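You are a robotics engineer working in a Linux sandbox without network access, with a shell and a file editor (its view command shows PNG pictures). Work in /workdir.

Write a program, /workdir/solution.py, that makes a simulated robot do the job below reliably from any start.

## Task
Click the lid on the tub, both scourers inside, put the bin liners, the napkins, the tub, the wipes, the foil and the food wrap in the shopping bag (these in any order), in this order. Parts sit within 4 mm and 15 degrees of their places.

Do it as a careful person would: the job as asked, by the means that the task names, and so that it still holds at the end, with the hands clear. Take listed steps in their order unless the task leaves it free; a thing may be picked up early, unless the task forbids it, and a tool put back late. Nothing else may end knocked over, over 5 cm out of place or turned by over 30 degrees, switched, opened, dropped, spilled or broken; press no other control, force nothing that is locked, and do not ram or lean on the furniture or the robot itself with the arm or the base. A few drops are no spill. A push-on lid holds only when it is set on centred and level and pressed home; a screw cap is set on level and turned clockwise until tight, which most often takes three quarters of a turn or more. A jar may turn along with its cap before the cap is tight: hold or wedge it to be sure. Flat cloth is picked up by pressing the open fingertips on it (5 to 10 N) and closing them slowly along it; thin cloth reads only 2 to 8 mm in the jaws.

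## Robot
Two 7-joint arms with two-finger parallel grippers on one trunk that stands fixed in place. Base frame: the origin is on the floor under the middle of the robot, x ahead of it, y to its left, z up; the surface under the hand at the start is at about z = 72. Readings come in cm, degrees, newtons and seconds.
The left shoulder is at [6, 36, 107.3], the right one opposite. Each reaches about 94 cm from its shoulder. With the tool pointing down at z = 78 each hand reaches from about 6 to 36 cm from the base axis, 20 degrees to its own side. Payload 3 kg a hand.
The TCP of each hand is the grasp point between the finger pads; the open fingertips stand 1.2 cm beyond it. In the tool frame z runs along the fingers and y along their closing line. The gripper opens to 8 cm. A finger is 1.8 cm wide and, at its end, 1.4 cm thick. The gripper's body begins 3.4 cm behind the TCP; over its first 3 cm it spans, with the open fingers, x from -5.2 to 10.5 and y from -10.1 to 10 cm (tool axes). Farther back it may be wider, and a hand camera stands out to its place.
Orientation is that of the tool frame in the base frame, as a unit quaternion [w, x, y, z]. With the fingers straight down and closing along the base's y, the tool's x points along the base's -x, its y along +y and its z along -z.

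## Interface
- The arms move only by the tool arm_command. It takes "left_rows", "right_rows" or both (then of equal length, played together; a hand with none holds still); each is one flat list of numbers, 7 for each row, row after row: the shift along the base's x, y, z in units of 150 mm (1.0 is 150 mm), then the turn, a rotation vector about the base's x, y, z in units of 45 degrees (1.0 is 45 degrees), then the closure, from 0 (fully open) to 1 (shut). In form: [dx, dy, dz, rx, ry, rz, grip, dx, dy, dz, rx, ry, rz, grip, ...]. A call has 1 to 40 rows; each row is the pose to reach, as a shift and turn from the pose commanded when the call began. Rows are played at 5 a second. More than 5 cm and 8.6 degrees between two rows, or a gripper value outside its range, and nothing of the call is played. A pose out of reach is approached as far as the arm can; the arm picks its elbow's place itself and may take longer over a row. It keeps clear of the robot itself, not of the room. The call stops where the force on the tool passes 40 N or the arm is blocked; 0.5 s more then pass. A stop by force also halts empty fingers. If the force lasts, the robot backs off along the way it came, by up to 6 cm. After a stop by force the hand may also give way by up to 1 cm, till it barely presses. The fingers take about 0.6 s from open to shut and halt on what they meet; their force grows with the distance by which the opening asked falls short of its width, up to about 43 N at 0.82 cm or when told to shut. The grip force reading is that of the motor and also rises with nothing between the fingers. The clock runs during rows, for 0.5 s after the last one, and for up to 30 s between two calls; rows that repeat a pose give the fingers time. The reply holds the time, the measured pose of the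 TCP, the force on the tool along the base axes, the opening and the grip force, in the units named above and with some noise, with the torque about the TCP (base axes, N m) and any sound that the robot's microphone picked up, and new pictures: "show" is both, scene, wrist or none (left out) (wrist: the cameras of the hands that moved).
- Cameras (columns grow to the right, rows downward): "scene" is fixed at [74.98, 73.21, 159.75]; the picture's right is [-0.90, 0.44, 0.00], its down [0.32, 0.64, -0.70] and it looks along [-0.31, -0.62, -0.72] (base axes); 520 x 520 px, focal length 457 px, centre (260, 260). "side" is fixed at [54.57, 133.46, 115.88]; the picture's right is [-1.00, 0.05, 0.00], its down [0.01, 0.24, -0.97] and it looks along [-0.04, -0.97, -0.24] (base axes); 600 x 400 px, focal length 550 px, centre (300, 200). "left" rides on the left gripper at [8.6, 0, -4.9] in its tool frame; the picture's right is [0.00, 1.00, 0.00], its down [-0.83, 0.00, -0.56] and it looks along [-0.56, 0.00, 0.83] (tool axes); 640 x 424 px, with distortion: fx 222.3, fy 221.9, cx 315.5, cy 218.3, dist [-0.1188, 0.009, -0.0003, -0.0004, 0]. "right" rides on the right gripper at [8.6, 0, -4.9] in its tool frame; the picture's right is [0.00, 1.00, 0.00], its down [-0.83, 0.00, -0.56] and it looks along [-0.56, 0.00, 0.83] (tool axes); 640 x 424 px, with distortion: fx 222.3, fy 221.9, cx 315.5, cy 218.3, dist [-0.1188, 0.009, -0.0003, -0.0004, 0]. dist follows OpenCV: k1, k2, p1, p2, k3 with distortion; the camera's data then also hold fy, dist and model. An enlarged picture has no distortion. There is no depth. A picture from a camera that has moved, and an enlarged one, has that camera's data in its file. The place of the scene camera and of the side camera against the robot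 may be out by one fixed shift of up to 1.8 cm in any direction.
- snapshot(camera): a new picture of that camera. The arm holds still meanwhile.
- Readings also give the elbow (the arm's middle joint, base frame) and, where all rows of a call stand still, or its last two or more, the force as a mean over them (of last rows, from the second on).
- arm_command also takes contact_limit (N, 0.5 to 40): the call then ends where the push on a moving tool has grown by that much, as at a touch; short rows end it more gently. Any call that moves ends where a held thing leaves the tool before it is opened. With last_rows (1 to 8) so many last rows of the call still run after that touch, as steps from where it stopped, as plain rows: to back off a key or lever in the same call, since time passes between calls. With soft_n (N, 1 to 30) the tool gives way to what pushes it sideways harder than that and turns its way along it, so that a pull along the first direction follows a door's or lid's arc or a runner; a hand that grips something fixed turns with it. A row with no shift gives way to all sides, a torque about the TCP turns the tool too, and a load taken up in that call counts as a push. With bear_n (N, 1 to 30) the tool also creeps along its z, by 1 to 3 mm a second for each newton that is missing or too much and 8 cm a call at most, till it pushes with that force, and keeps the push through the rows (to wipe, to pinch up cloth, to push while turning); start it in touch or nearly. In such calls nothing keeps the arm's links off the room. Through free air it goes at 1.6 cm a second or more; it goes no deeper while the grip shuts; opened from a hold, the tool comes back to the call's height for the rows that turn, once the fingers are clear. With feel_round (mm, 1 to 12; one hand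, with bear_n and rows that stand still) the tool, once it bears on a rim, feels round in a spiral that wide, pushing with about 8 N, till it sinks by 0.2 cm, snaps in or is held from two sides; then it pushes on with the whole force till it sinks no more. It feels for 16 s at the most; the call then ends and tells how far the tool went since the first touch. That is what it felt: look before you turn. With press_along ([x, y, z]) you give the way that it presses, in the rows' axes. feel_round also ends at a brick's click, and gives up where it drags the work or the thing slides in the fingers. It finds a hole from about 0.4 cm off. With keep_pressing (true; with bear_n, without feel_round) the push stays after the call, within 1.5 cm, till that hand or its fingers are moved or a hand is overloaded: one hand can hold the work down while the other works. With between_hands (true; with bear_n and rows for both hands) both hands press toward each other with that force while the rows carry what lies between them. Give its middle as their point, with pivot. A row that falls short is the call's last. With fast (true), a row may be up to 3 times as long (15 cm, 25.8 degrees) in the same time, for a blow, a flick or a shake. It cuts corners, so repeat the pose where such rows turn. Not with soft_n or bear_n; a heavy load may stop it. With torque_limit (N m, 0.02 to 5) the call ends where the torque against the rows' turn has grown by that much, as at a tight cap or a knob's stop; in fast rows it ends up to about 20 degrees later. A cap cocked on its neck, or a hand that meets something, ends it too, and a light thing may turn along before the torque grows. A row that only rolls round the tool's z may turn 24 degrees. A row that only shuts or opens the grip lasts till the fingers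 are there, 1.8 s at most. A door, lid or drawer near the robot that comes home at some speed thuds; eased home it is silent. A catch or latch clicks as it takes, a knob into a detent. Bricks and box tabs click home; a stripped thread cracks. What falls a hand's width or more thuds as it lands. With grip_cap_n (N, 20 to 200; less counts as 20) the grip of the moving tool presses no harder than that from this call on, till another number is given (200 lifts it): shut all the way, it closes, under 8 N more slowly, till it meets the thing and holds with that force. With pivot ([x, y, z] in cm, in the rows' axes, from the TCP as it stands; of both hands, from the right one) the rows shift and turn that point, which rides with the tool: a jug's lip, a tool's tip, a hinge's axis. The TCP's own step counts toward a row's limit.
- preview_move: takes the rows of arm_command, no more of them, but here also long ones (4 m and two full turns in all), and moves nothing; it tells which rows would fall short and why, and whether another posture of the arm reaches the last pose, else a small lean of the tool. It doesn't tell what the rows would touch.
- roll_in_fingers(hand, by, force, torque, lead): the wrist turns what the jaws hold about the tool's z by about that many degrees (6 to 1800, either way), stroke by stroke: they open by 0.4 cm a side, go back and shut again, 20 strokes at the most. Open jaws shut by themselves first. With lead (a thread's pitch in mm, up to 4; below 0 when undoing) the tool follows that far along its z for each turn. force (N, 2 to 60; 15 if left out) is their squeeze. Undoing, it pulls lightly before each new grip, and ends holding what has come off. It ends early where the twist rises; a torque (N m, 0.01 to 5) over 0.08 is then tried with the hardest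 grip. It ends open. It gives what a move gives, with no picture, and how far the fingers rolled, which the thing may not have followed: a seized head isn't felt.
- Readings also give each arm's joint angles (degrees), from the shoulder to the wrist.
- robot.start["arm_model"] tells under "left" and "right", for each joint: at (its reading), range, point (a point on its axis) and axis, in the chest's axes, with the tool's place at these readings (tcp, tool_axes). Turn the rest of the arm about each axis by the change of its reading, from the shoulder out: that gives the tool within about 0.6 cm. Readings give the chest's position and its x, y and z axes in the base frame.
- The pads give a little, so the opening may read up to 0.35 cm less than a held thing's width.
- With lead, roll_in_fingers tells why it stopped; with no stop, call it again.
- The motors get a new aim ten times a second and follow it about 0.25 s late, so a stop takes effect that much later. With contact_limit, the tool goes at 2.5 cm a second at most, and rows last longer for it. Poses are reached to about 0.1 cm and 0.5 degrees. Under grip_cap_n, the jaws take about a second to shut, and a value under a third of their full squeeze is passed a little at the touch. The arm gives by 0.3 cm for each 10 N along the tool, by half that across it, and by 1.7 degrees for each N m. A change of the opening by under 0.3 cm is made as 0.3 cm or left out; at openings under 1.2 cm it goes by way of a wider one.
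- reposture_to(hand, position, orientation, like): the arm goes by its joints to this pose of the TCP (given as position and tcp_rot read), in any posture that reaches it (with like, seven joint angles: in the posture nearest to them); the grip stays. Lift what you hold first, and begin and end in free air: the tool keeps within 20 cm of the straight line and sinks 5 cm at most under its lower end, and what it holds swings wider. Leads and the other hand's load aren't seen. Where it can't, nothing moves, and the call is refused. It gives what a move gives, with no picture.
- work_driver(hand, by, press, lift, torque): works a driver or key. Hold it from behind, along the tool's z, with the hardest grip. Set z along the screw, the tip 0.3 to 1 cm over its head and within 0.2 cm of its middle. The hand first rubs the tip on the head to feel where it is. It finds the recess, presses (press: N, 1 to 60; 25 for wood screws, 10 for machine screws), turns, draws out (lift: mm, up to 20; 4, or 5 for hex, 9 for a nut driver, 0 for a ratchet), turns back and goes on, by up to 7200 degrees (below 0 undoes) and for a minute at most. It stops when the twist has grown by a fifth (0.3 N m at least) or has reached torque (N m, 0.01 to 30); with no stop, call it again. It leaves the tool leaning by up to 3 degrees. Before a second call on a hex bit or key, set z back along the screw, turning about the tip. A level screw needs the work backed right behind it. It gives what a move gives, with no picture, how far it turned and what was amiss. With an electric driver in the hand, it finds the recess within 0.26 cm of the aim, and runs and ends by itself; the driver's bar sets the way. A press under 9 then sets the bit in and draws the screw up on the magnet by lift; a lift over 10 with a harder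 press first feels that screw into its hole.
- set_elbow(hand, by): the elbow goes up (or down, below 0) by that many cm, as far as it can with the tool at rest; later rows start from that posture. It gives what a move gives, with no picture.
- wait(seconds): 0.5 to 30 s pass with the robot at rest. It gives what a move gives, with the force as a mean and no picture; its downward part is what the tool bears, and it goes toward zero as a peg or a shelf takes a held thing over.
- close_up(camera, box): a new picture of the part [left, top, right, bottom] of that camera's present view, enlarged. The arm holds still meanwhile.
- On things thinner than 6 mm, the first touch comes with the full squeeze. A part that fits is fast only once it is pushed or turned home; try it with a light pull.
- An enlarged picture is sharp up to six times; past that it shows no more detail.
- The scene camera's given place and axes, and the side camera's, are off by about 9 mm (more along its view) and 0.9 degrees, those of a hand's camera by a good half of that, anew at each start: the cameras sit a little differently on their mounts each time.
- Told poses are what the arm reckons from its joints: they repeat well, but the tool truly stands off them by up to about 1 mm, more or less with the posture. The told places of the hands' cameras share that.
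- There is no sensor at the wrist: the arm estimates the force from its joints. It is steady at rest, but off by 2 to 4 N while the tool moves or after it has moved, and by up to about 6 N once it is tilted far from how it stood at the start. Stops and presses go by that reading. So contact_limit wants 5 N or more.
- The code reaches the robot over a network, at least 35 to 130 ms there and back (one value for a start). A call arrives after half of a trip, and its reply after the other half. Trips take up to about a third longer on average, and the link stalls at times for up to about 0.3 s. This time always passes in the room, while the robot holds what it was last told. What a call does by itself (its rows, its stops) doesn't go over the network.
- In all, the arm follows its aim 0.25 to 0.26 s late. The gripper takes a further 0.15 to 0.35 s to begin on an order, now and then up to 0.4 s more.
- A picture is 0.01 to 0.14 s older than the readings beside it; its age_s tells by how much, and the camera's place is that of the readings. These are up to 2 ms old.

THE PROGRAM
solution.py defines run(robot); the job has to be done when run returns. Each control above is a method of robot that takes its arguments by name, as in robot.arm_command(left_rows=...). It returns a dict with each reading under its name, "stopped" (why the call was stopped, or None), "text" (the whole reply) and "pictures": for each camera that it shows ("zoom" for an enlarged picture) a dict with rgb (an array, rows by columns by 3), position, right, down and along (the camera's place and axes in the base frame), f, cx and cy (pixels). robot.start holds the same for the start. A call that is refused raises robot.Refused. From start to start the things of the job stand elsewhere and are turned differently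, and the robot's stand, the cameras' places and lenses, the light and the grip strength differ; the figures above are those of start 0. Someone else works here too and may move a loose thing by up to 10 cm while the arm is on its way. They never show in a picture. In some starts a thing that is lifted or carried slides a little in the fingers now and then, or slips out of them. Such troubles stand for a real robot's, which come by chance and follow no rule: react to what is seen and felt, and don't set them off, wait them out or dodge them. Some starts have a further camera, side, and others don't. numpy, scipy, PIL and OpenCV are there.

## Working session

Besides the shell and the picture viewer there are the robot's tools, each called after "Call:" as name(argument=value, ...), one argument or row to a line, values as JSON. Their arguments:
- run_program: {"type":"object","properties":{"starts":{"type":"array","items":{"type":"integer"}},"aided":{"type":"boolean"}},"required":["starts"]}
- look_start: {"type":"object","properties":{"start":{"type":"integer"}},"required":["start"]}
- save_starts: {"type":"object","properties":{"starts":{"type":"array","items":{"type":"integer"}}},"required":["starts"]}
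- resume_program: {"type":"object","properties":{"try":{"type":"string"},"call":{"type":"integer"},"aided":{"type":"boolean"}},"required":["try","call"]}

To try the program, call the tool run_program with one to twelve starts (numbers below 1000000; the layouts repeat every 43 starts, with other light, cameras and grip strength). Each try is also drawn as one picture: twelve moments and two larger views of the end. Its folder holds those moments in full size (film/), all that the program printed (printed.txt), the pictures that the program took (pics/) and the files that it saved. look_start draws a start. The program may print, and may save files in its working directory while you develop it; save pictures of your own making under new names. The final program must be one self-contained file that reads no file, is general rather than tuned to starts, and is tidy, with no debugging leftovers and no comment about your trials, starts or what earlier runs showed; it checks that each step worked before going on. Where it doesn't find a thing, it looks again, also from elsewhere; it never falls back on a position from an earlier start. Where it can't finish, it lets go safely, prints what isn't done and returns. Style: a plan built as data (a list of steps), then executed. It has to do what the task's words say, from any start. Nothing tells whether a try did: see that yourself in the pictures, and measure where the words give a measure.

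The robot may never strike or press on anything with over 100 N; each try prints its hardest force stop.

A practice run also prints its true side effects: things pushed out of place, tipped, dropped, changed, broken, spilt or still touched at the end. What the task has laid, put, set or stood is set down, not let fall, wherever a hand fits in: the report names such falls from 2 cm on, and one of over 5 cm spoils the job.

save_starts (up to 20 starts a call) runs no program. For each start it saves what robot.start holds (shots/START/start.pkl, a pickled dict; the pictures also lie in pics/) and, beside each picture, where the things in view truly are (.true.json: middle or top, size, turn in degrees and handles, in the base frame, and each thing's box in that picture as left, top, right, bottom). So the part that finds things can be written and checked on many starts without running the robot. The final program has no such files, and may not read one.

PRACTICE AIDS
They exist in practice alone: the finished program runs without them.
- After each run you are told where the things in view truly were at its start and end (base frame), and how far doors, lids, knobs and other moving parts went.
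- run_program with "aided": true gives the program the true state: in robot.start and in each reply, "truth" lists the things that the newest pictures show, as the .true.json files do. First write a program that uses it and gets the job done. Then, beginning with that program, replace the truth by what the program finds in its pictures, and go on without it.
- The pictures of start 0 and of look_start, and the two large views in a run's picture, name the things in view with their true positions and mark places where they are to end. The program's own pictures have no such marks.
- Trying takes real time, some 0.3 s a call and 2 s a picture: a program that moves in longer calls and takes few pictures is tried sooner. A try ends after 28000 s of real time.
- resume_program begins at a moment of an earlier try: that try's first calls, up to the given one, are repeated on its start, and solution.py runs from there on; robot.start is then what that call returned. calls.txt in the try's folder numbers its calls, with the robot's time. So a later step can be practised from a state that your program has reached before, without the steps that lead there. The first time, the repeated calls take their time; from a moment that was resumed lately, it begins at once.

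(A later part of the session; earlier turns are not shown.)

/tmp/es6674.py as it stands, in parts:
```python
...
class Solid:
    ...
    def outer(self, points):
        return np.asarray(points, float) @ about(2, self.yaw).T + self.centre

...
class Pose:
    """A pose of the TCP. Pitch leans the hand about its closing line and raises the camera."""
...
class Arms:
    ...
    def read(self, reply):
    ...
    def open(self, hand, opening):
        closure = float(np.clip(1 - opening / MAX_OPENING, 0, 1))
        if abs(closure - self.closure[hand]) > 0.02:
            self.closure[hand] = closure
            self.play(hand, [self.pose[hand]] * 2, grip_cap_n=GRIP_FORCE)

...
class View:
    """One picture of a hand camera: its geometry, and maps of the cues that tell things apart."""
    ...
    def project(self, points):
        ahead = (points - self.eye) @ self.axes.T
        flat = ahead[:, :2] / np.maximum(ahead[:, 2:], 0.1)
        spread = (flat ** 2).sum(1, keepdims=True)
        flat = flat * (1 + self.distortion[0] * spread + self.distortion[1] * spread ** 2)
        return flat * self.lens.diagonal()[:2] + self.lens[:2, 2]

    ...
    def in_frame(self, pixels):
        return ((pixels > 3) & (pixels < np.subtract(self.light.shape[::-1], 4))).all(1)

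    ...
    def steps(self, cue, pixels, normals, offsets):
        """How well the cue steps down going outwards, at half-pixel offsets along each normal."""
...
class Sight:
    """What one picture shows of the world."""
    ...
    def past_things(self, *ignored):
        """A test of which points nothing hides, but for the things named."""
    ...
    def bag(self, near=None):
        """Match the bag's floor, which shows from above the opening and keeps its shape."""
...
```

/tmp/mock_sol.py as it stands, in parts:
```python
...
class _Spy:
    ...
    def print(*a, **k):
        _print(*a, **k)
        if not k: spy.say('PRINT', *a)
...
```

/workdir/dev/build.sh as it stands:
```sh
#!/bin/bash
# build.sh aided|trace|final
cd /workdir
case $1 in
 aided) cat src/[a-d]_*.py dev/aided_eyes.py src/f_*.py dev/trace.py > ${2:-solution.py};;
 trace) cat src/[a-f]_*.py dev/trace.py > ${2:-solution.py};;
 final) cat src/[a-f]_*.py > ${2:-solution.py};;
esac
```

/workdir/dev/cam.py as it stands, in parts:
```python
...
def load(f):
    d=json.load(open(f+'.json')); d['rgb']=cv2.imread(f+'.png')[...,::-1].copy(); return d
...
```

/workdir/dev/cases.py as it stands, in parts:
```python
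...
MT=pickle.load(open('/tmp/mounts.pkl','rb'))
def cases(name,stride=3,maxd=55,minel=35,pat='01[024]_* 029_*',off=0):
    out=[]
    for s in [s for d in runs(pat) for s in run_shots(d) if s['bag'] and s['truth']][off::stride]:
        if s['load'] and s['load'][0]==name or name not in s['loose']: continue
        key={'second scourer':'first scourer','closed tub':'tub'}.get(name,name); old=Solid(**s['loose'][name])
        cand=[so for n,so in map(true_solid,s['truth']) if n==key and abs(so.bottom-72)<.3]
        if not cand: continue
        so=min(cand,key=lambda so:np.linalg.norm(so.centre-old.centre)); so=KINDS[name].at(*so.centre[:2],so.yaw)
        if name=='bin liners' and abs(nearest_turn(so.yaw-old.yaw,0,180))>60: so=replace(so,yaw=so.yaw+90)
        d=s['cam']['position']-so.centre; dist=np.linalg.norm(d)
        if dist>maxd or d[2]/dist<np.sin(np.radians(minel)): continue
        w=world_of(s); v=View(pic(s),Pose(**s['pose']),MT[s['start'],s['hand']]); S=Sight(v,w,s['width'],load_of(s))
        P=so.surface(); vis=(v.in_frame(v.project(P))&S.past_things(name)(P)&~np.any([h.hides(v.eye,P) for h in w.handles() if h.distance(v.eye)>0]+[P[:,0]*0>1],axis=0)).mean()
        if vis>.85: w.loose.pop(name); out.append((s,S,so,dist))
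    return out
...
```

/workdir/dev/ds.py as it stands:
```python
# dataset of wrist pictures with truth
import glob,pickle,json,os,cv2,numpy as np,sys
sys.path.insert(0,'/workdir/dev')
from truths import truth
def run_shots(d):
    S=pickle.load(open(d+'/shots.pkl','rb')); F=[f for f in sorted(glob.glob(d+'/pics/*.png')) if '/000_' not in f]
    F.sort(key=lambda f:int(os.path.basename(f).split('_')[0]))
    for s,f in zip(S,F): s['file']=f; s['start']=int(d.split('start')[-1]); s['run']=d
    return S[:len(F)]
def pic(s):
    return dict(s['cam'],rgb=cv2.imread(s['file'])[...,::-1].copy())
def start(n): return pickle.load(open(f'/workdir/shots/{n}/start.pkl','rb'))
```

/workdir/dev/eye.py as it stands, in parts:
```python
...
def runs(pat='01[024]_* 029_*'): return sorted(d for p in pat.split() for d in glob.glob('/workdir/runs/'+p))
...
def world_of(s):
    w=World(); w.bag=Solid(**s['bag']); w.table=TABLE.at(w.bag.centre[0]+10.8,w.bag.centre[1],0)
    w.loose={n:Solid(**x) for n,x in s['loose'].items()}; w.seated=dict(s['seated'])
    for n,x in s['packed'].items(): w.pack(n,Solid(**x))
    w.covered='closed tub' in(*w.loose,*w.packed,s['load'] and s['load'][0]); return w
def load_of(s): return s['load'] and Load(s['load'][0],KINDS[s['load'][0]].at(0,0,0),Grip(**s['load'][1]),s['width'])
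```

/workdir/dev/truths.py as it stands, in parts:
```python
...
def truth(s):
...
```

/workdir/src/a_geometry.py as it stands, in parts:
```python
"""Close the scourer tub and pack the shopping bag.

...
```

View /tmp/a.png

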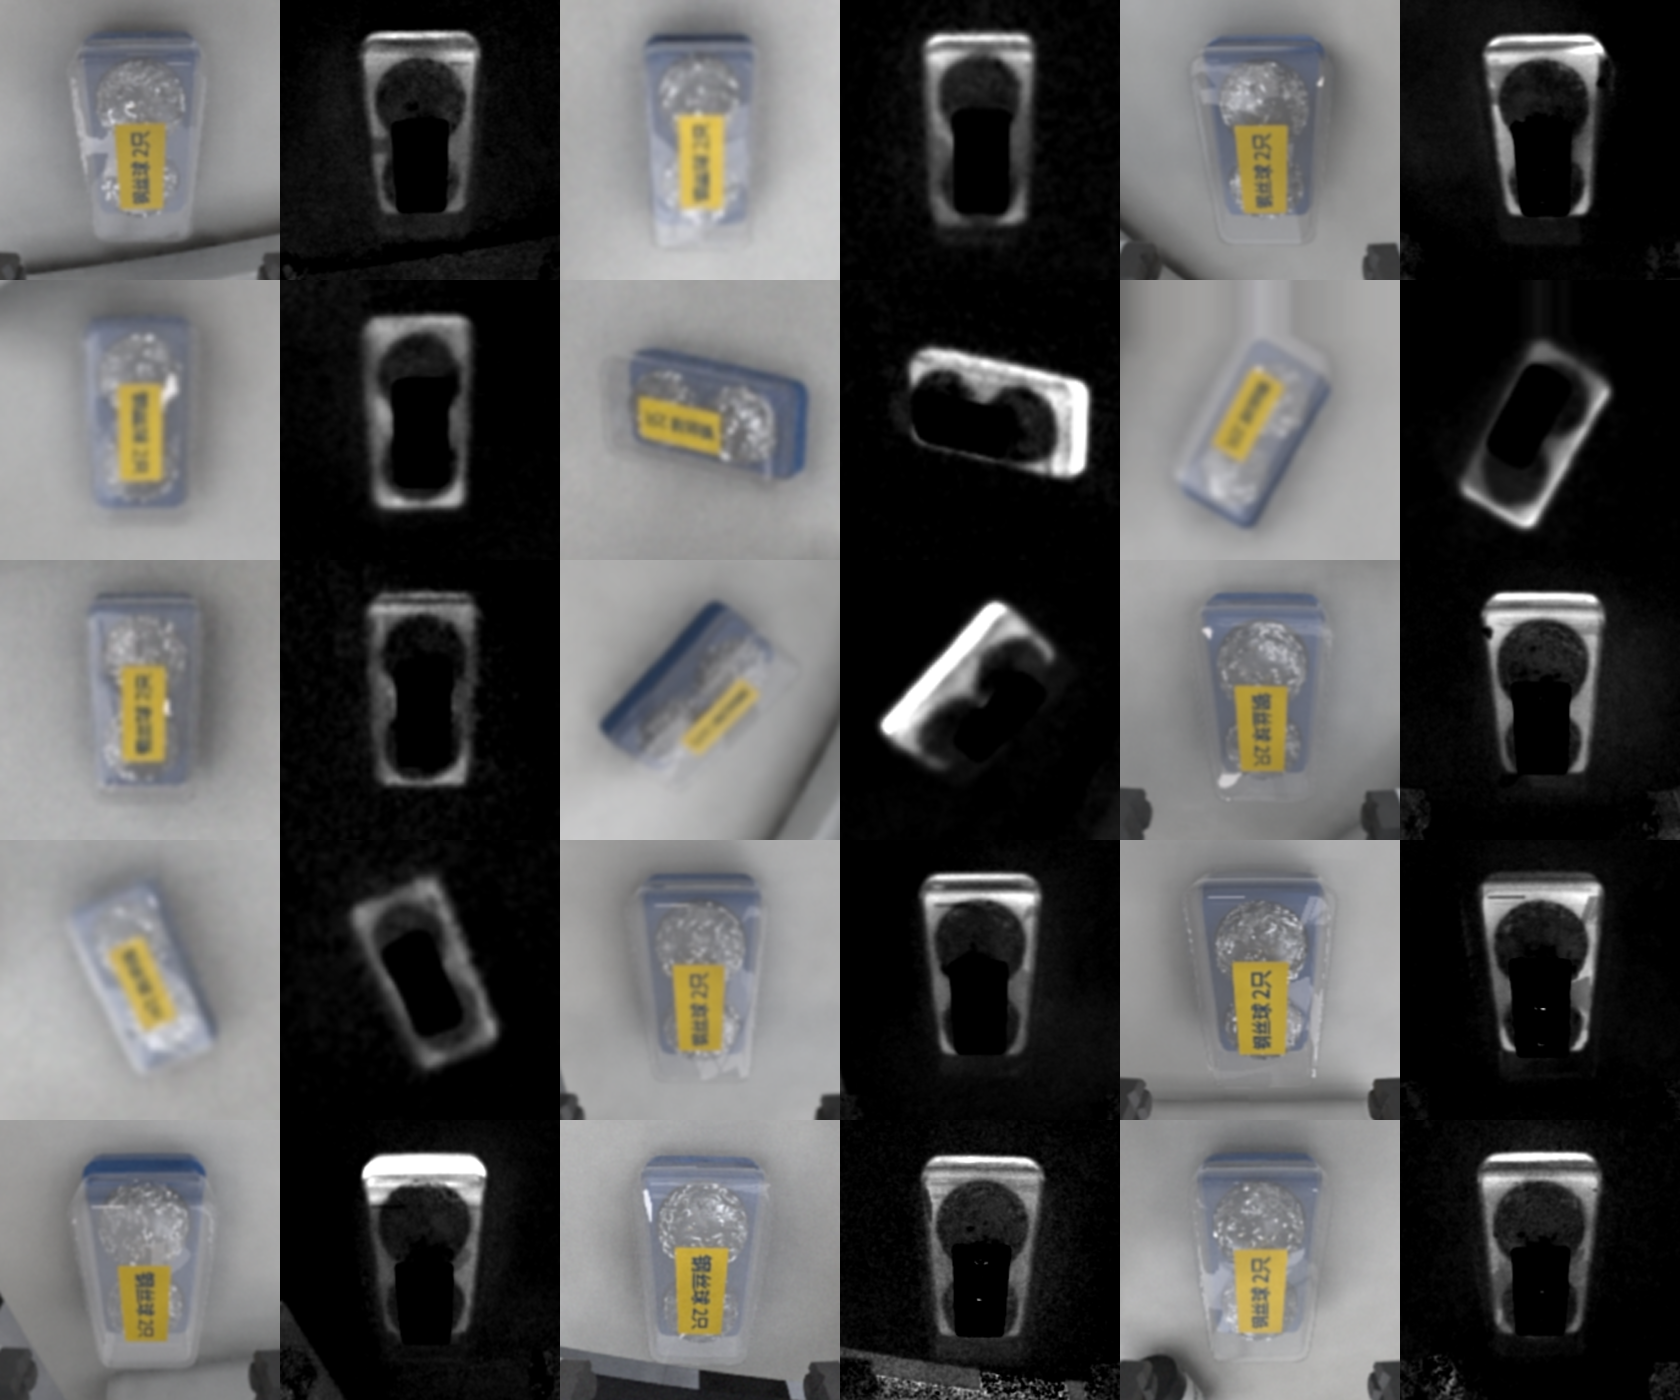

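```bash
cd /workdir; grep -h "left the\|leaves" runs/0{10,11,12,14,29}_*/log.txt | cut -c1-230 | head -30; echo; grep -h "heard" runs/*/log.txt | sed 's/.*heard/heard/' | cut -c1-60 | sed 's/[0-9.]\+/N/g' | sort | uniq -c | sort -rn | head; cat > /tmp/t3.py <<'E'
exec(open('/workdir/dev/eye.py').read())
for d in runs('01[0124]_* 029_*'):
    S=[s for s in pickle.load(open(d+'/shots.pkl','rb')) if s['truth']]; last={}; touched=set(); out=[]
    for s in S:
        if s['load']: touched.add(s['load'][0])
        for t in s['truth']:
            n=t['name']
            if 'scourer' in n: continue
            c=np.array(t['centre']); k={'tub lid':'lid'}.get(n,n)
            if n in last and np.linalg.norm(c-last[n])>1.5 and k not in touched and not(k in('tub','lid') and 'closed tub' in touched): out.append(f"{n} {np.round(c-last[n],1)} @{s['step']} t={s['t']}")
            last[n]=c
    if out: print(d[14:],out)
E
python /tmp/t3.py | cut -c1-330
```

```text
#246 t=331.5 r 6 [60.88, -35.13, 81.5] F [-0.9, 1.3, -1.3] w 4.42 ff 2.4  stopped in row 6 (right hand): the held thing left the tool; the commanded pose is now the measured one
#246 t=331.5 PRINT Setback: the right hand stopped: stopped in row 6 (right hand): the held thing left the tool; the commanded pose is now the measured one
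#263 t=370.2 r 6 [43.05, -40.52, 81.85] F [-0.7, 3.1, -0.6] w 2.82 ff 0.0  stopped in row 6 (right hand): the held thing left the tool; the commanded pose is now the measured one
#263 t=370.2 PRINT Setback: the right hand stopped: stopped in row 6 (right hand): the held thing left the tool; the commanded pose is now the measured one
#347 t=489.7 r 2 [72.35, -21.52, 74.8] F [0.4, 3.2, 0.9] w 4.33 ff 2.8  stopped in row 1 (right hand): the held thing left the tool; the commanded pose is now the measured one
#237 t=345.8 r 2 [70.4, -21.57, 74.82] F [0.1, 1.4, 0.9] w 4.33 ff 3.7  stopped in row 1 (right hand): the held thing left the tool; the commanded pose is now the measured one
#234 t=322.3 r 2 [73.07, -14.95, 74.78] F [1.7, 0.9, 1.5] w 4.33 ff 3.4  stopped in row 2 (right hand): the held thing left the tool; the commanded pose is now the measured one
#304 t=371.7 r 7 [54.43, -56.7, 79.03] F [-0.5, 0.4, -2.3] w 4.71 ff 3.2  stopped in row 6 (right hand): the held thing left the tool; the commanded pose is now the measured one
#304 t=371.7 PRINT Setback: the right hand stopped: stopped in row 6 (right hand): the held thing left the tool; the commanded pose is now the measured one
#314 t=403.9 r 2 [69.87, -49.81, 74.32] F [0.8, 0.3, 0.8] w 4.87 ff 3.9  stopped in row 2 (right hand): the held thing left the tool; the commanded pose is now the measured one
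#70 t=80.0 l 7 [73.25, 47.97, 81.4] F [-0.9, 0.5, -2.0] w 4.9 ff 0.0  stopped in row 7 (left hand): the held thing left the tool; the commanded pose is now the measured one
#70 t=80.0 PRINT Setback: the left hand stopped: stopped in row 7 (left hand): the held thing left the tool; the commanded pose is now the measured one
#305 t=396.7 r 2 [86.27, -21.95, 74.84] F [-0.2, 0.6, 1.0] w 4.41 ff 3.3  stopped in row 1 (right hand): the held thing left the tool; the commanded pose is now the measured one
#26 t=34.7 l 9 [55.43, 7.93, 80.83] F [0.4, -1.9, -0.6] w 5.27 ff 0.0  stopped in row 9 (left hand): the held thing left the tool; the commanded pose is now the measured one
#26 t=34.7 PRINT Setback: the left hand stopped: stopped in row 9 (left hand): the held thing left the tool; the commanded pose is now the measured one
#246 t=307.1 r 7 [36.54, -47.13, 82.17] F [-0.3, 1.1, -1.4] w 2.65 ff 0.0  stopped in row 7 (right hand): the held thing left the tool; the commanded pose is now the measured one
#246 t=307.1 PRINT Setback: the right hand stopped: stopped in row 7 (right hand): the held thing left the tool; the commanded pose is now the measured one
#305 t=375.5 r 8 [56.75, 6.47, 81.07] F [-1.3, 0.8, 1.2] w 4.44 ff 0.2  stopped in row 7 (right hand): the held thing left the tool; the commanded pose is now the measured one
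#305 t=375.5 PRINT Setback: the right hand stopped: stopped in row 7 (right hand): the held thing left the tool; the commanded pose is now the measured one
#255 t=323.8 r 2 [73.79, -13.99, 74.88] F [0.2, 0.1, 1.7] w 4.32 ff 3.1  stopped in row 2 (right hand): the held thing left the tool; the commanded pose is now the measured one
#288 t=360.1 r 10 [55.44, -34.9, 97.95] F [-0.4, 0.8, -0.1] w 4.72 ff 3.3  stopped in row 1 (right hand): the held thing left the tool; the commanded pose is now the measured one
#288 t=360.1 PRINT Setback: the right hand stopped: stopped in row 1 (right hand): the held thing left the tool; the commanded pose is now the measured one

     19 heard: snap stopped in row N (left hand): the force on the 
     12 heard: snap
     10 heard: pop
      2 heard: snap stopped in row N (left hand): it sank and bears 
      2 heard: pop, thud, thud
      1 heard: thud
010_start17 ["tub [-0.8  4.6  0. ] @seat_scourer ['first scourer'] t=36.7", "tub [-0.4  2.6  0. ] @seat_scourer ['first scourer'] t=52.9"]
010_start27 ["tub [-1.3  4.8  0. ] @seat_scourer ['first scourer'] t=33.7"]
010_start3 ["foil [-0.4 -4.7  0. ] @put_in_bag ['foil'] t=311.5", "foil [-0.3 -3.4  0. ] @put_in_bag ['foil'] t=313.2", "napkins [5.8 0.3 0. ] @put_in_bag ['napkins'] t=403.8", "napkins [-1.   1.3 -0.1] @put_in_bag ['napkins'] t=439.0"]
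011_start1 ['tub [0.  0.  1.9] @x_lid [] t=47.2']
011_start15 ['tub [0.  0.1 1.8] @x_lid [] t=51.6']
011_start2 ['tub [0.  0.  1.9] @x_lid [] t=53.9']
011_start22 ['tub [-0.1  0.   1.7] @x_lid [] t=53.1']
011_start3 ['tub [ 0.1 -0.1  1.8] @x_lid [] t=50.4']
011_start4 ['tub [0.  0.  1.9] @x_lid [] t=61.3', 'tub [ 0.1  0.  -1.9] @x_lid [] t=70.6']
011_start6 ['tub [0.  0.  1.7] @x_lid [] t=56.5', 'tub [ 0.   0.  -1.8] @x_lid [] t=74.1']
011_start7 ['tub [0.  0.1 1.8] @x_lid [] t=49.5']
011_start8 ['tub [-0.1 -0.1  1.8] @x_lid [] t=53.3']
012_start0 ['tub [0.1 0.  3.1] @x_lid [] t=221.7', 'tub [-0.1  0.   3.7] @x_lid [] t=233.2', 'tub [ 0.  -0.1 -6.8] @x_lid [] t=246.0', 'tub [ 0.1 -0.1  7.1] @x_lid [] t=259.7', 'tub [-0.1 -0.1 -7.1] @x_lid [] t=271.6']
012_start3 ['tub [0.  0.  1.7] @x_lid [] t=208.7', 'tub [ 0.   0.  -1.7] @x_lid [] t=220.0', 'tub [-0.1  0.   7.1] @x_lid [] t=244.8']
012_start4 ['tub [0.  0.  1.9] @x_lid [] t=223.9', 'tub [0. 0. 2.] @x_lid [] t=235.6', 'tub [ 0.  -0.1  2.9] @x_lid [] t=248.9']
012_start6 ['tub [0.1 0.  1.8] @x_lid [] t=199.7', 'tub [0.1 0.  2.3] @x_lid [] t=210.0']
012_start8 ['tub [0. 0. 3.] @x_lid [] t=217.5']
014_start1 ["tasting cup [ 0. -8.  0.] @put_in_bag ['wipes'] t=393.1", "tasting cup [0. 8. 0.] @put_in_bag ['wipes'] t=407.1", "tasting cup [ 0. -8.  0.] @put_in_bag ['wipes'] t=421.9", "tasting cup [0. 8. 0.] @put_in_bag ['wipes'] t=435.9", "tasting cup [ 0. -8.  0.] @put_in_bag ['wipes'] t=451.1"]
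014_start17 ["tub [-0.8  4.6  0. ] @seat_scourer ['first scourer'] t=38.2", "tasting cup [ 0. -8.  0.] @put_in_bag ['wipes'] t=447.8", "wipes [ 3.  -5.3  0. ] @put_in_bag ['wipes'] t=455.0", "tasting cup [0. 8. 0.] @put_in_bag ['wipes'] t=455.0", "tasting cup [ 0. -8.  0.] @put_in_bag ['wipes'] t=467.2", "tasting cup [0. 8. 0.] 
014_start9 ["tasting cup [ 0. -8.  0.] @put_in_bag ['food wrap'] t=222.8", "foil [ 0.2 -4.7  0. ] @put_in_bag ['foil'] t=314.7", "tasting cup [0. 8. 0.] @put_in_bag ['wipes'] t=473.6"]
029_start1 ["tasting cup [ 0. -8.  0.] @put_in_bag ['wipes'] t=362.6", "tasting cup [0. 8. 0.] @put_in_bag ['wipes'] t=373.8", "tasting cup [ 0. -8.  0.] @put_in_bag ['wipes'] t=373.8", "tasting cup [0. 8. 0.] @put_in_bag ['wipes'] t=382.5", "tasting cup [ 0. -8.  0.] @put_in_bag ['wipes'] t=382.5", "tasting cup [0. 8. 0.] @put_
029_start12 ["tasting cup [ 0. -8.  0.] @put_in_bag ['wipes'] t=386.0"]
```

```bash
cd /workdir; export OMP_NUM_THREADS=1; cat > /tmp/t4.py <<'E'
exec(open('/workdir/dev/cases.py').read())
L=[]
for d in runs('010_* 014_* 029_*'):
    S=[s for s in run_shots(d) if s['step'].startswith('fold')]
    for s in S[:2]:
        w=world_of(s); v=View(pic(s),Pose(**s['pose']),MT[s['start'],s['hand']]); m=Sight(v,w,s['width'],None).bag(w.bag); b=m.solid or w.bag
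        g=np.array([(x,y,9) for x in np.arange(14,-24,-.25) for y in np.arange(18,-18,-.25)]); uv=v.project(b.outer(g)).reshape(152,144,2).astype(np.float32)
        im=cv2.remap((np.clip(v.rgb*.5,0,1)*255).astype(np.uint8)[...,::-1].copy(),uv,None,cv2.INTER_LINEAR); cv2.putText(im,f'{s["start"]} {m.merit:.2f}',(2,10),0,.35,(0,255,255),1); L.append(im)
while len(L)%12: L.append(L[0]*0)
cv2.imwrite('/tmp/a.png',np.vstack([np.hstack(L[i:i+12]) for i in range(0,len(L),12)]))
E
python /tmp/t4.py
```

```text
(no output)
```

View /tmp/a.png

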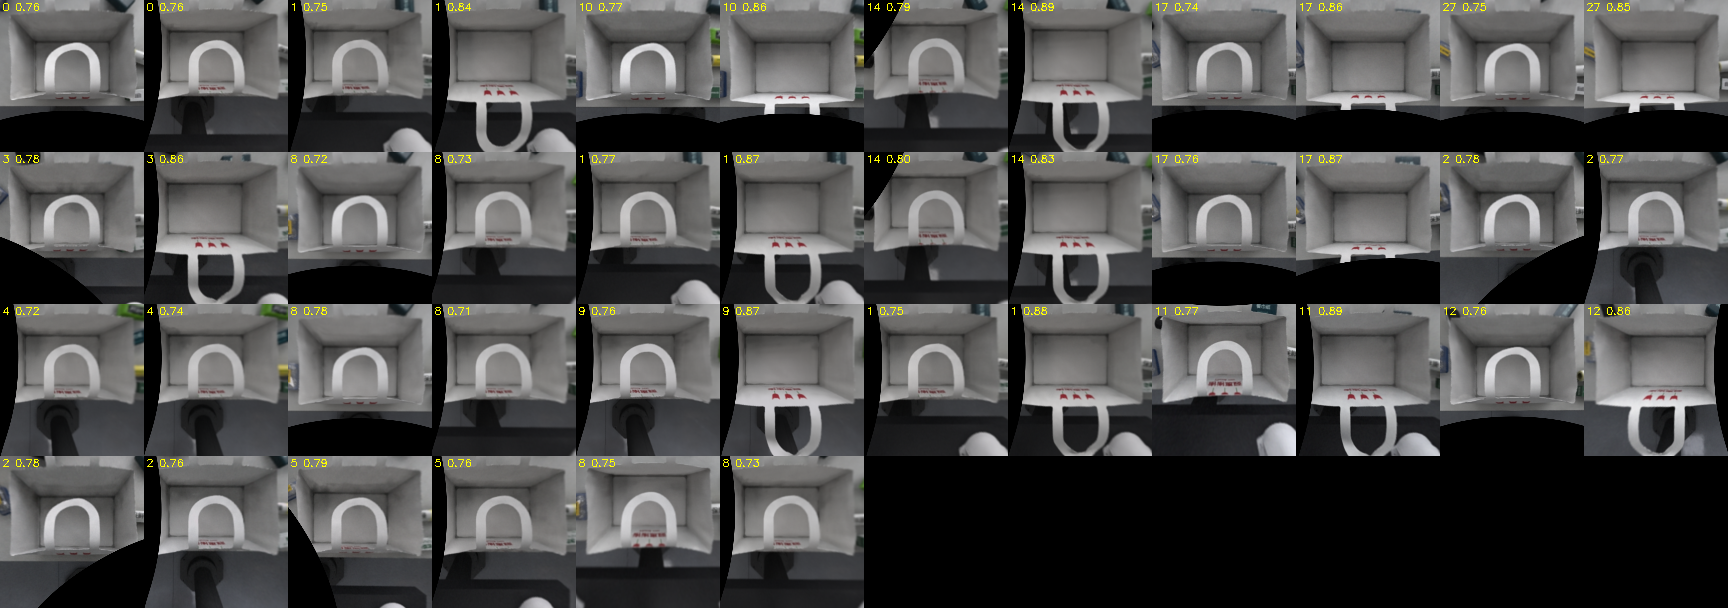

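```bash
cd /workdir; for r in 029_start8 029_start5 029_start12 014_start4; do echo $r; sed -n '/===== fold/,/===== put/p' runs/$r/log.txt | cut -c1-200 | head -24; done
```

```text
029_start8
#105 t=125.7 ===== fold_handle_out []
#106 t=127.5 l 6 [43.77, 28.62, 98.1] F [-0.3, -0.1, 1.6] w 8.0 ff 0.0 
#107 t=127.5 viewpoint 0.0s left [ 44.8   1.  112.1] y-180 p0 r0
#108 t=129.8 l 8 [44.83, 0.87, 112.05] F [-0.8, -0.8, 0.2] w 8.0 ff 0.2 
#109 t=129.8 shot 14 left
#110 t=129.8 handle_arc 0.0s left [50.7  1.  87. ] y-90 p0 r-20 [24.7  1.  88. ] y-90 p0 r0
#111 t=133.6 l 15 [50.75, 1.1, 100.02] F [0.1, 0.2, 1.9] w 8.0 ff 0.0 
#112 t=135.6 l 2 [50.75, 1.11, 100.02] F [0.0, 0.2, 2.0] w 5.6 ff 0.1 
#113 t=137.6 l 7 [50.69, 0.94, 86.9] F [0.1, 0.7, 1.7] w 5.6 ff 0.1 
#114 t=141.0 l 4 [50.67, 0.95, 86.98] F [-0.4, 0.1, 1.3] w 0.02 ff 0.1 
#114 t=141.0 PRINT pinch 0.02
#115 t=145.6 l 20 [24.67, 1.08, 87.93] F [-0.1, 0.4, 2.0] w 0.02 ff 0.1 
#116 t=147.2 l 2 [24.68, 1.07, 87.94] F [-0.5, 0.4, 1.8] w 7.97 ff 0.0 
#117 t=149.2 l 7 [26.81, 0.96, 102.08] F [-0.9, -0.2, 0.9] w 7.97 ff 0.1 
#118 t=149.2 viewpoint 0.0s left [ 46.7  -0.8 112.1] y-90 p0 r0
#119 t=151.1 l 6 [46.65, -0.87, 112.09] F [-1.4, -1.0, 0.8] w 7.97 ff 0.1 
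#120 t=151.1 shot 15 left
#120 t=151.1 ===== put_in_bag ['food wrap']
029_start5
#148 t=172.9 ===== fold_handle_out []
#149 t=174.7 l 6 [56.27, 7.03, 98.05] F [-0.6, -1.5, -0.8] w 7.98 ff 0.0 
#150 t=174.7 viewpoint 0.0s left [ 47.6 -20.6 112.1] y-60 p0 r0
#151 t=177.1 l 9 [47.67, -20.66, 112.1] F [-0.2, -1.5, -0.7] w 7.98 ff 0.0 
#152 t=177.1 shot 22 left
#153 t=177.1 handle_arc 0.0s left [ 50.7 -19.   87. ] y-90 p0 r-20 [ 24.7 -19.   88. ] y-90 p0 r0
#154 t=179.1 l 7 [50.68, -18.95, 99.91] F [0.6, -2.1, -0.3] w 7.98 ff 0.0 
#155 t=180.9 l 2 [50.66, -18.97, 99.93] F [0.8, -2.0, -0.7] w 5.57 ff 0.0 
#156 t=182.8 l 7 [50.71, -19.05, 87.03] F [1.3, -2.6, -0.5] w 5.57 ff 0.1 
#157 t=186.4 l 4 [50.72, -19.04, 87.0] F [1.2, -2.6, -0.4] w 0.0 ff 13.3 
#157 t=186.4 PRINT pinch 0.0
#158 t=190.9 l 20 [24.65, -19.05, 87.99] F [-0.1, -0.5, -0.4] w 0.0 ff 13.3 
#159 t=192.7 l 2 [24.68, -19.01, 88.03] F [-0.3, -0.7, -0.4] w 8.0 ff 0.0 
#160 t=194.6 l 7 [26.71, -18.93, 102.02] F [0.8, -2.4, -1.0] w 8.0 ff 0.0 
#161 t=194.6 viewpoint 0.0s left [ 46.7 -20.8 112.1] y-90 p0 r0
#162 t=196.4 l 6 [46.72, -20.83, 112.09] F [-0.7, -0.5, -0.1] w 8.0 ff 0.0 
#163 t=196.4 shot 23 left
#163 t=196.4 ===== put_in_bag ['food wrap']
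029_start12
#134 t=152.7 ===== fold_handle_out []
#135 t=154.5 l 6 [66.89, 25.9, 98.0] F [0.7, 0.5, -1.0] w 8.01 ff 0.1 
#136 t=154.5 viewpoint 0.0s left [ 63.6  -4.  112.1] y0 p0 r0
#137 t=157.0 l 9 [63.49, -3.94, 112.1] F [0.1, 0.3, 0.4] w 8.01 ff 0.1 
#138 t=157.0 shot 18 left
#139 t=157.0 preview right hand would fall short: row 2, 3, 4, 5, 6, 7, 8, 9, 10 (row 2: the arm would meet the other arm; short by 17.9 cm and 26.0 degrees; another posture of the arm reaches the las
#140 t=161.0 l 16 [31.94, 47.98, 133.98] F [0.3, 1.1, -0.4] w 8.01 ff 0.1 
#141 t=161.0 handle_arc 0.0s right [65.7 -4.  87. ] y90 p0 r20 [39.7 -4.  88. ] y90 p0 r0
#142 t=164.8 r 16 [65.63, -3.99, 100.01] F [0.0, -0.2, -0.2] w 8.01 ff 0.1 
#143 t=166.2 r 2 [65.64, -4.0, 99.98] F [-0.5, -0.5, -1.7] w 5.6 ff 0.2 
#144 t=168.2 r 7 [65.8, -4.01, 87.02] F [-0.1, 0.1, -0.7] w 5.6 ff 0.0 
#145 t=170.7 r 4 [65.77, -3.98, 87.03] F [-0.3, 0.7, -1.2] w 0.21 ff 21.3 
#145 t=170.7 PRINT pinch 0.21
#146 t=175.3 r 20 [39.69, -4.02, 87.94] F [-0.2, 1.9, 0.9] w 0.21 ff 21.1 
#147 t=177.1 r 2 [39.68, -4.0, 88.0] F [0.4, 0.8, 0.3] w 8.01 ff 0.0 
#148 t=179.1 r 7 [41.71, -4.05, 102.03] F [-1.0, 0.2, -1.3] w 8.01 ff 0.0 
#149 t=179.1 viewpoint 0.0s right [ 61.7  -2.2 112.1] y90 p0 r0
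#150 t=180.9 r 6 [61.64, -2.13, 111.99] F [-0.2, -0.2, -0.5] w 8.01 ff 0.0 
#151 t=180.9 shot 19 right
#151 t=180.9 ===== put_in_bag ['food wrap']
014_start4
#94 t=125.7 ===== fold_handle_out []
#95 t=127.7 l 6 [55.78, 50.67, 97.98] F [-0.6, -0.2, -0.6] w 7.99 ff 0.2 
#96 t=127.7 viewpoint 0.0s left [ 61.7   4.2 112.1] y-90 p0 r0
#97 t=130.8 l 12 [61.66, 4.22, 112.1] F [-0.3, 0.0, -0.8] w 7.99 ff 0.1 
#98 t=130.8 shot 13 left
#99 t=130.8 handle_arc 0.0s left [65.7  6.  87. ] y-90 p0 r-20 [39.7  6.  88. ] y-90 p0 r0
#100 t=132.7 l 4 [65.78, 5.96, 100.06] F [0.4, -1.8, 0.6] w 7.99 ff 0.0 
#101 t=134.5 l 2 [65.73, 5.99, 99.97] F [-0.1, -1.4, 0.6] w 5.62 ff 0.0 
#102 t=136.5 l 7 [65.66, 5.98, 86.96] F [-0.3, -0.9, -0.2] w 5.62 ff 0.1 
#103 t=140.0 l 4 [65.68, 5.99, 86.99] F [0.0, -1.2, 0.1] w 0.07 ff 0.0 
#103 t=140.0 PRINT pinch 0.07
#104 t=144.6 l 20 [39.68, 6.0, 88.05] F [-0.9, -1.3, -0.7] w 0.07 ff 0.0 
#105 t=146.6 l 2 [39.68, 6.01, 88.05] F [-0.8, -1.3, -0.7] w 7.96 ff 0.0 
#106 t=148.7 l 7 [41.74, 5.98, 102.02] F [0.1, -0.9, -1.8] w 7.96 ff 0.1 
#107 t=148.7 viewpoint 0.0s left [ 61.7   4.2 112.1] y-90 p0 r0
#108 t=150.6 l 6 [61.72, 4.22, 112.03] F [0.7, -0.1, 0.0] w 7.96 ff 0.0 
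#109 t=150.6 shot 14 left
#109 t=150.6 ===== put_in_bag ['food wrap']
```

```bash
cd /workdir; for r in runs/0{10,14,29}_*; do echo $r $(grep -h "handle_arc" $r/log.txt | cut -d' ' -f5- | cut -c1-50) $(grep -h "PRINT pinch" $r/log.txt | cut -d' ' -f4-) "| setbacks:" $(grep -c Setback $r/log.txt); done; export OMP_NUM_THREADS=1; cat > /tmp/t5.py <<'E'
exec(open('/workdir/dev/cases.py').read())
L=[]
for n in range(30):
    s=start(n)
    if 'side' not in s['pictures']: continue
    p=s['pictures']['side']; t=[t for t in json.load(open(f'/workdir/shots/{n}/pics/000_side.true.json')) if t['name']=='shopping bag'] if False else None
    import glob
    T=json.load(open(glob.glob(f'/workdir/shots/{n}/pics/*side*.true.json')[0])); T=T if isinstance(T,list) else T.get('truth') or list(T.values())[0]
    b=[t for t in T if t['name']=='shopping bag'][0]; c=np.array(b['centre'])
    g=np.array([(c[0]-.7+x,c[1],z) for z in np.arange(98,76,-.1) for x in np.arange(-16,26,.1)]); a=(g-p['position'])@np.array([p['right'],p['down'],p['along']]).T
    uv=(a[:,:2]/a[:,2:]*p['f']+[p['cx'],p['cy']]).reshape(220,420,2).astype(np.float32); im=cv2.remap(p['rgb'][...,::-1].copy(),uv,None,cv2.INTER_CUBIC)
    for x,z in((4,87),(4,90),(-11,90),(11,90)): cv2.circle(im,(int((x+16)*10),int((98-z)*10)),2,(0,0,255),-1)
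    cv2.putText(im,str(n),(2,14),0,.5,(0,255,255),1); L.append(im)
L=L[:12]
cv2.imwrite('/tmp/a.png',np.vstack([np.hstack(L[i:i+4]) for i in range(0,len(L),4)]))
E
python /tmp/t5.py
```

```text
runs/010_start0 left [55.7 -4. 87. ] y-90 p0 r-20 [29.7 -4. 88. pinch 0.0 | setbacks: 10
runs/010_start1 left [ 45.7 -14. 87. ] y-90 p0 r-20 [ 19.7 -14. pinch 1.06 | setbacks: 7
runs/010_start10 left [45.7 36. 87. ] y-90 p0 r-20 [19.7 36. 88. pinch 0.21 | setbacks: 6
runs/010_start14 left [55.7 -4. 87. ] y-90 p0 r-20 [29.7 -4. 88. pinch 0.2 | setbacks: 12
runs/010_start17 right [ 45.7 -44. 87. ] y-90 p0 r-20 [ 19.7 -44. pinch 0.21 | setbacks: 6
runs/010_start27 right [ 50.8 -29. 87. ] y90 p0 r20 [ 24.8 -29. pinch 0.86 | setbacks: 6
runs/010_start3 left [50.7 -9. 87. ] y-90 p0 r-20 [24.7 -9. 88. pinch 0.82 | setbacks: 9
runs/010_start8 left [50.7 1. 87. ] y-90 p0 r-20 [24.7 1. 88. pinch 0.0 | setbacks: 7
runs/014_start1 left [ 45.7 -14. 87. ] y-90 p0 r-20 [ 19.7 -14. pinch 0.21 | setbacks: 4
runs/014_start14 left [55.7 -4. 87. ] y-90 p0 r-20 [29.7 -4. 88. pinch 0.2 | setbacks: 5
runs/014_start17 right [ 45.7 -44. 87. ] y90 p0 r20 [ 19.7 -44. pinch 0.88 | setbacks: 3
runs/014_start2 left [65.7 6. 87. ] y-90 p0 r-20 [39.7 6. 88. pinch 0.0 | setbacks: 3
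runs/014_start4 left [65.7 6. 87. ] y-90 p0 r-20 [39.7 6. 88. pinch 0.07 | setbacks: 3
runs/014_start8 left [50.7 1. 87. ] y-90 p0 r-20 [24.7 1. 88. pinch 0.02 | setbacks: 3
runs/014_start9 left [65.7 6. 87. ] y-90 p0 r-20 [39.7 6. 88. pinch 0.89 | setbacks: 3
runs/029_start1 left [ 45.7 -14. 87. ] y-90 p0 r-20 [ 19.7 -14. pinch 0.21 | setbacks: 1
runs/029_start11 left [ 45.7 -14. 87. ] y-90 p0 r-20 [ 19.7 -14. pinch 0.87 | setbacks: 0
runs/029_start12 right [65.7 -4. 87. ] y90 p0 r20 [39.7 -4. 88. ] pinch 0.21 | setbacks: 0
runs/029_start2 left [65.7 6. 87. ] y-90 p0 r-20 [39.7 6. 88. pinch 0.0 | setbacks: 2
runs/029_start5 left [ 50.7 -19. 87. ] y-90 p0 r-20 [ 24.7 -19. pinch 0.0 | setbacks: 7
runs/029_start8 left [50.7 1. 87. ] y-90 p0 r-20 [24.7 1. 88. pinch 0.02 | setbacks: 1Traceback (most recent call last):
  File "/tmp/t5.py", line 9, in <module>
    b=[t for t in T if t['name']=='shopping bag'][0]; c=np.array(b['centre'])
                  ^
TypeError: 'float' object is not iterable
```

View /tmp/a.png

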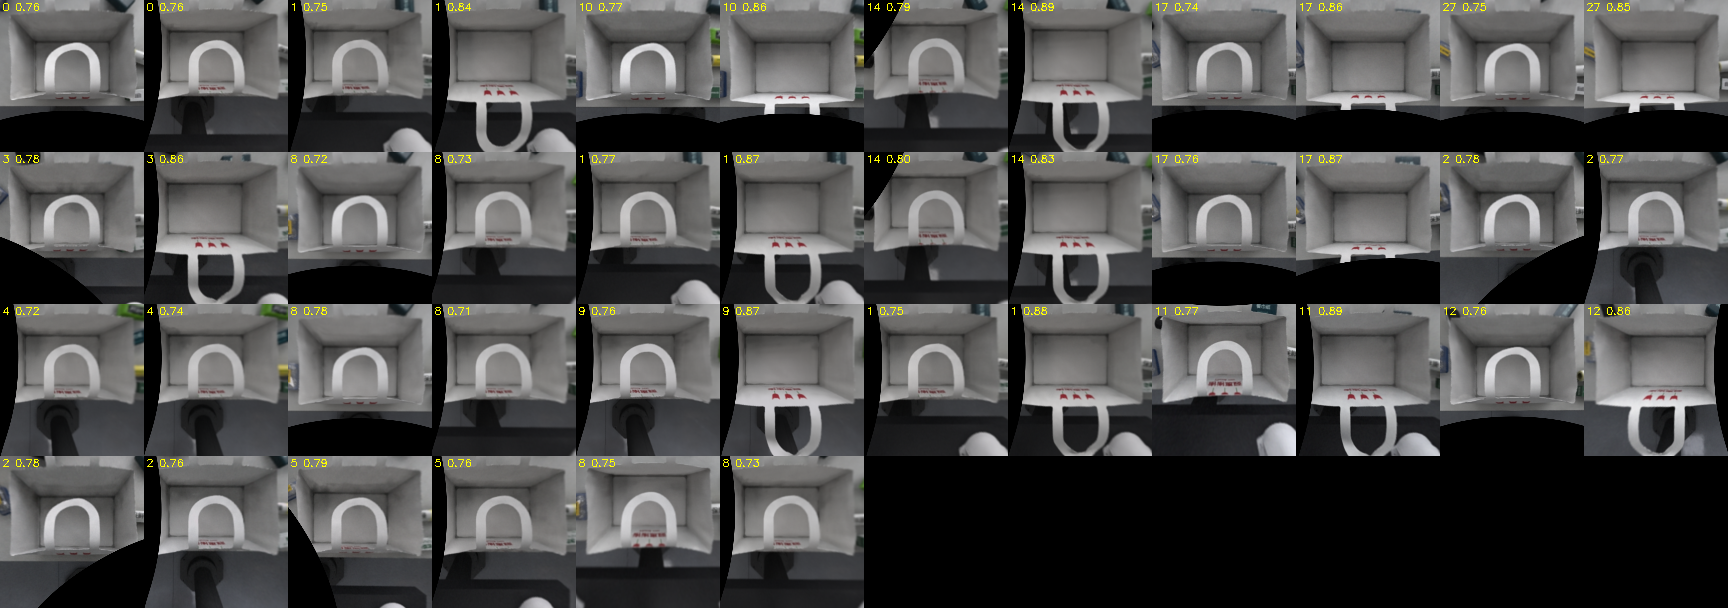

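```bash
cd /workdir; export OMP_NUM_THREADS=1; cat dev/truths.py | head -20; cat > /tmp/t5.py <<'E'
exec(open('/workdir/dev/cases.py').read())
L=[]
for n in range(30):
    s=start(n); T=truth(n); T=T if isinstance(T,list) else list(T.values())
    b=[t for t in T if t['name']=='shopping bag'][0]; c=np.array(b['centre']); print(n,'side' in s['pictures'],c,b.get('size'))
    if 'side' not in s['pictures']: continue
    p=s['pictures']['side']
    g=np.array([(c[0]-.7+x,c[1],z) for z in np.arange(98,76,-.1) for x in np.arange(-16,26,.1)]); a=(g-p['position'])@np.array([p['right'],p['down'],p['along']]).T
    uv=(a[:,:2]/a[:,2:]*p['f']+[p['cx'],p['cy']]).reshape(220,420,2).astype(np.float32); im=cv2.remap(p['rgb'][...,::-1].copy(),uv,None,cv2.INTER_CUBIC)
    for x,z in((4,87),(4,90),(-11,90),(11,90)): cv2.circle(im,(int((x+16)*10),int((98-z)*10)),2,(0,0,255),-1)
    cv2.putText(im,str(n),(2,14),0,.5,(0,255,255),1); L.append(im)
L=L[:12]
cv2.imwrite('/tmp/a.png',np.vstack([np.hstack(L[i:i+4]) for i in range(0,len(L),4)]))
E
python /tmp/t5.py | head -14
```

```text
import json,glob,pickle,os
import numpy as np
def truth(s):
    T={}
    for c in ['scene','left','right','side']:
        try: d=json.load(open(f'/workdir/shots/{s}/pics/000_{c}.true.json'))
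        except: continue
        for t in d['things']:
            k=t['name']+(str(t['centre']) if 'scour' in t['name'] else '')
            T[k]=t
    return list(T.values())
if __name__=='__main__':
  for s in range(30):
    T=truth(s)
    st=pickle.load(open(f'shots/{s}/start.pkl','rb'))
    b=[t for t in T if t['name']=='shopping bag'][0]
    o=np.array(b['centre'][:2])-[2.4,-4]
    print(s,'side' in st['pictures'],o.round(1),b['centre'][2],b['top_z'],' '.join(f"{t['name'][:5].strip() if t['name']!='tub lid' else 'lid'}({t['centre'][0]-o[0]:.0f},{t['centre'][1]-o[1]:.0f},{t['yaw']:.0f})" for t in sorted(T,key=lambda t:t['name']) if 'yaw' in t), len(T), set((t['name'],tuple(t['size'])) for t in T if 'size' in t)-set((t['name'],tuple(t['size'])) for t in truth(0) if 'size' in t))
0 True [52.4 -4.  79.2] None
1 True [ 42.4 -14.   79.2] None
2 True [62.4  6.  79.2] None
3 True [47.4 -9.  79.2] None
4 True [62.4  6.  79.2] None
5 True [ 47.4 -19.   79.2] None
6 True [52.4 -4.  79.2] None
7 True [47.4 -9.  79.2] None
8 True [47.4  1.  79.2] None
9 True [62.4  6.  79.2] None
10 True [42.4 36.  79.2] None
11 True [ 42.4 -14.   79.2] None
12 True [62.4 -4.  79.2] None
13 True [52.4 -4.  79.2] None
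```

View /tmp/a.png

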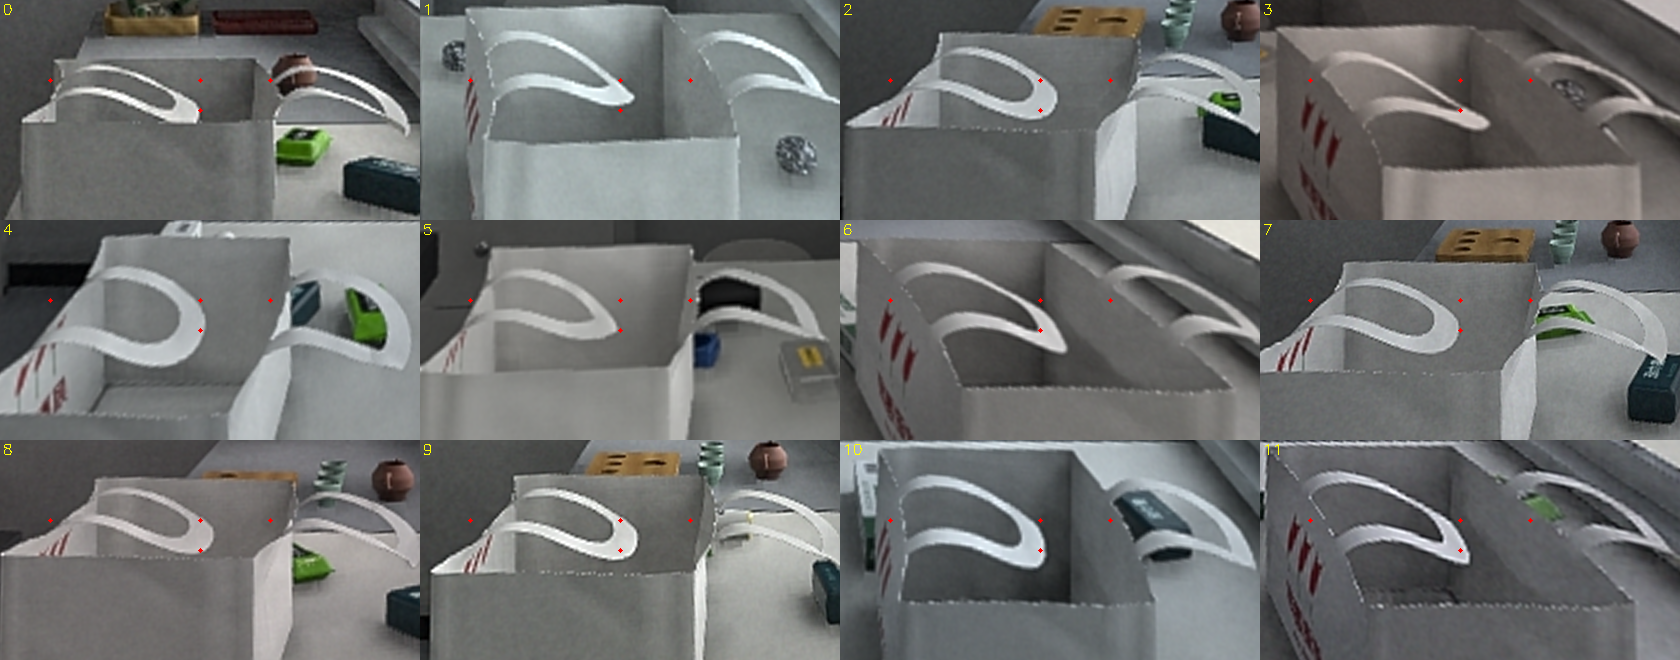

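```bash
cd /workdir; export OMP_NUM_THREADS=1; cat > /tmp/t6.py <<'E'
exec(open('/workdir/dev/cases.py').read())
from scipy.optimize import minimize
V=[];O=[]
for d in runs('010_* 014_* 029_*'):
    S=run_shots(d); F=[s for s in S if s['step'].startswith('fold')]
    for s in F[:1]+[s for s in S if s['n']<F[0]['n'] and s['bag'] and s['pose']['at'][2]>97]:
        w=world_of(s); v=View(pic(s),Pose(**s['pose']),MT[s['start'],s['hand']]); P=w.bag.outer([[4,0,6],[0,6,7],[0,-6,7]])
        Si=Sight(v,w,s['width'],load_of(s))
        if v.in_frame(v.project(P)).all() and Si.past_things()(P).all() and np.linalg.norm(v.eye-P[0])<45: V.append((v,w.bag))
print(len(V))
def edge(q,sgn):
    xa,za,R,zl,xc=q; a=np.radians(np.linspace(-90,90,25))
    return np.column_stack([xc+(xa-xc)*np.cos(a),R*np.sin(a),zl+(za-zl)*np.cos(a)-81])
def sc(q,sgn,sel):
    t=0
    for v,b in sel:
        P=b.outer(edge(q,sgn)); p=v.project(P); tg=np.gradient(p,axis=0); n=tg@[[0,-1],[1,0]]; n/=np.linalg.norm(n,axis=1,keepdims=True)
        n*=np.sign(((p-v.project(b.outer([[-2,0,8]])))*n).sum(1,keepdims=True))*sgn
        t+=v.steps('light',p,n,np.array([-1.,0,1])).mean()
    return t/len(sel)
for sgn,g in((1,(4.5,87,6.8,89.5,-1.5)),(-1,(2.5,88,4.5,89.5,-1.5))):
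    best=max((minimize(lambda q:-sc(q,sgn,V),np.array(g)+[dx,dz,0,0,0],method='Nelder-Mead',options=dict(maxfev=250,initial_simplex=np.array(g)+[dx,dz,0,0,0]+np.vstack([np.zeros(5),np.eye(5)*.6]))) for dx in(-1,0) for dz in(-1,0.5)),key=lambda r:-r.fun)
    print(sgn,best.x,best.fun)
E
python /tmp/t6.py
```

```text
75
1 [ 4.76 85.87  7.2  88.93 -2.33] -0.7531400322914124
-1 [ 2.35 87.2   4.51 88.96 -1.98] -0.7970437407493591
```

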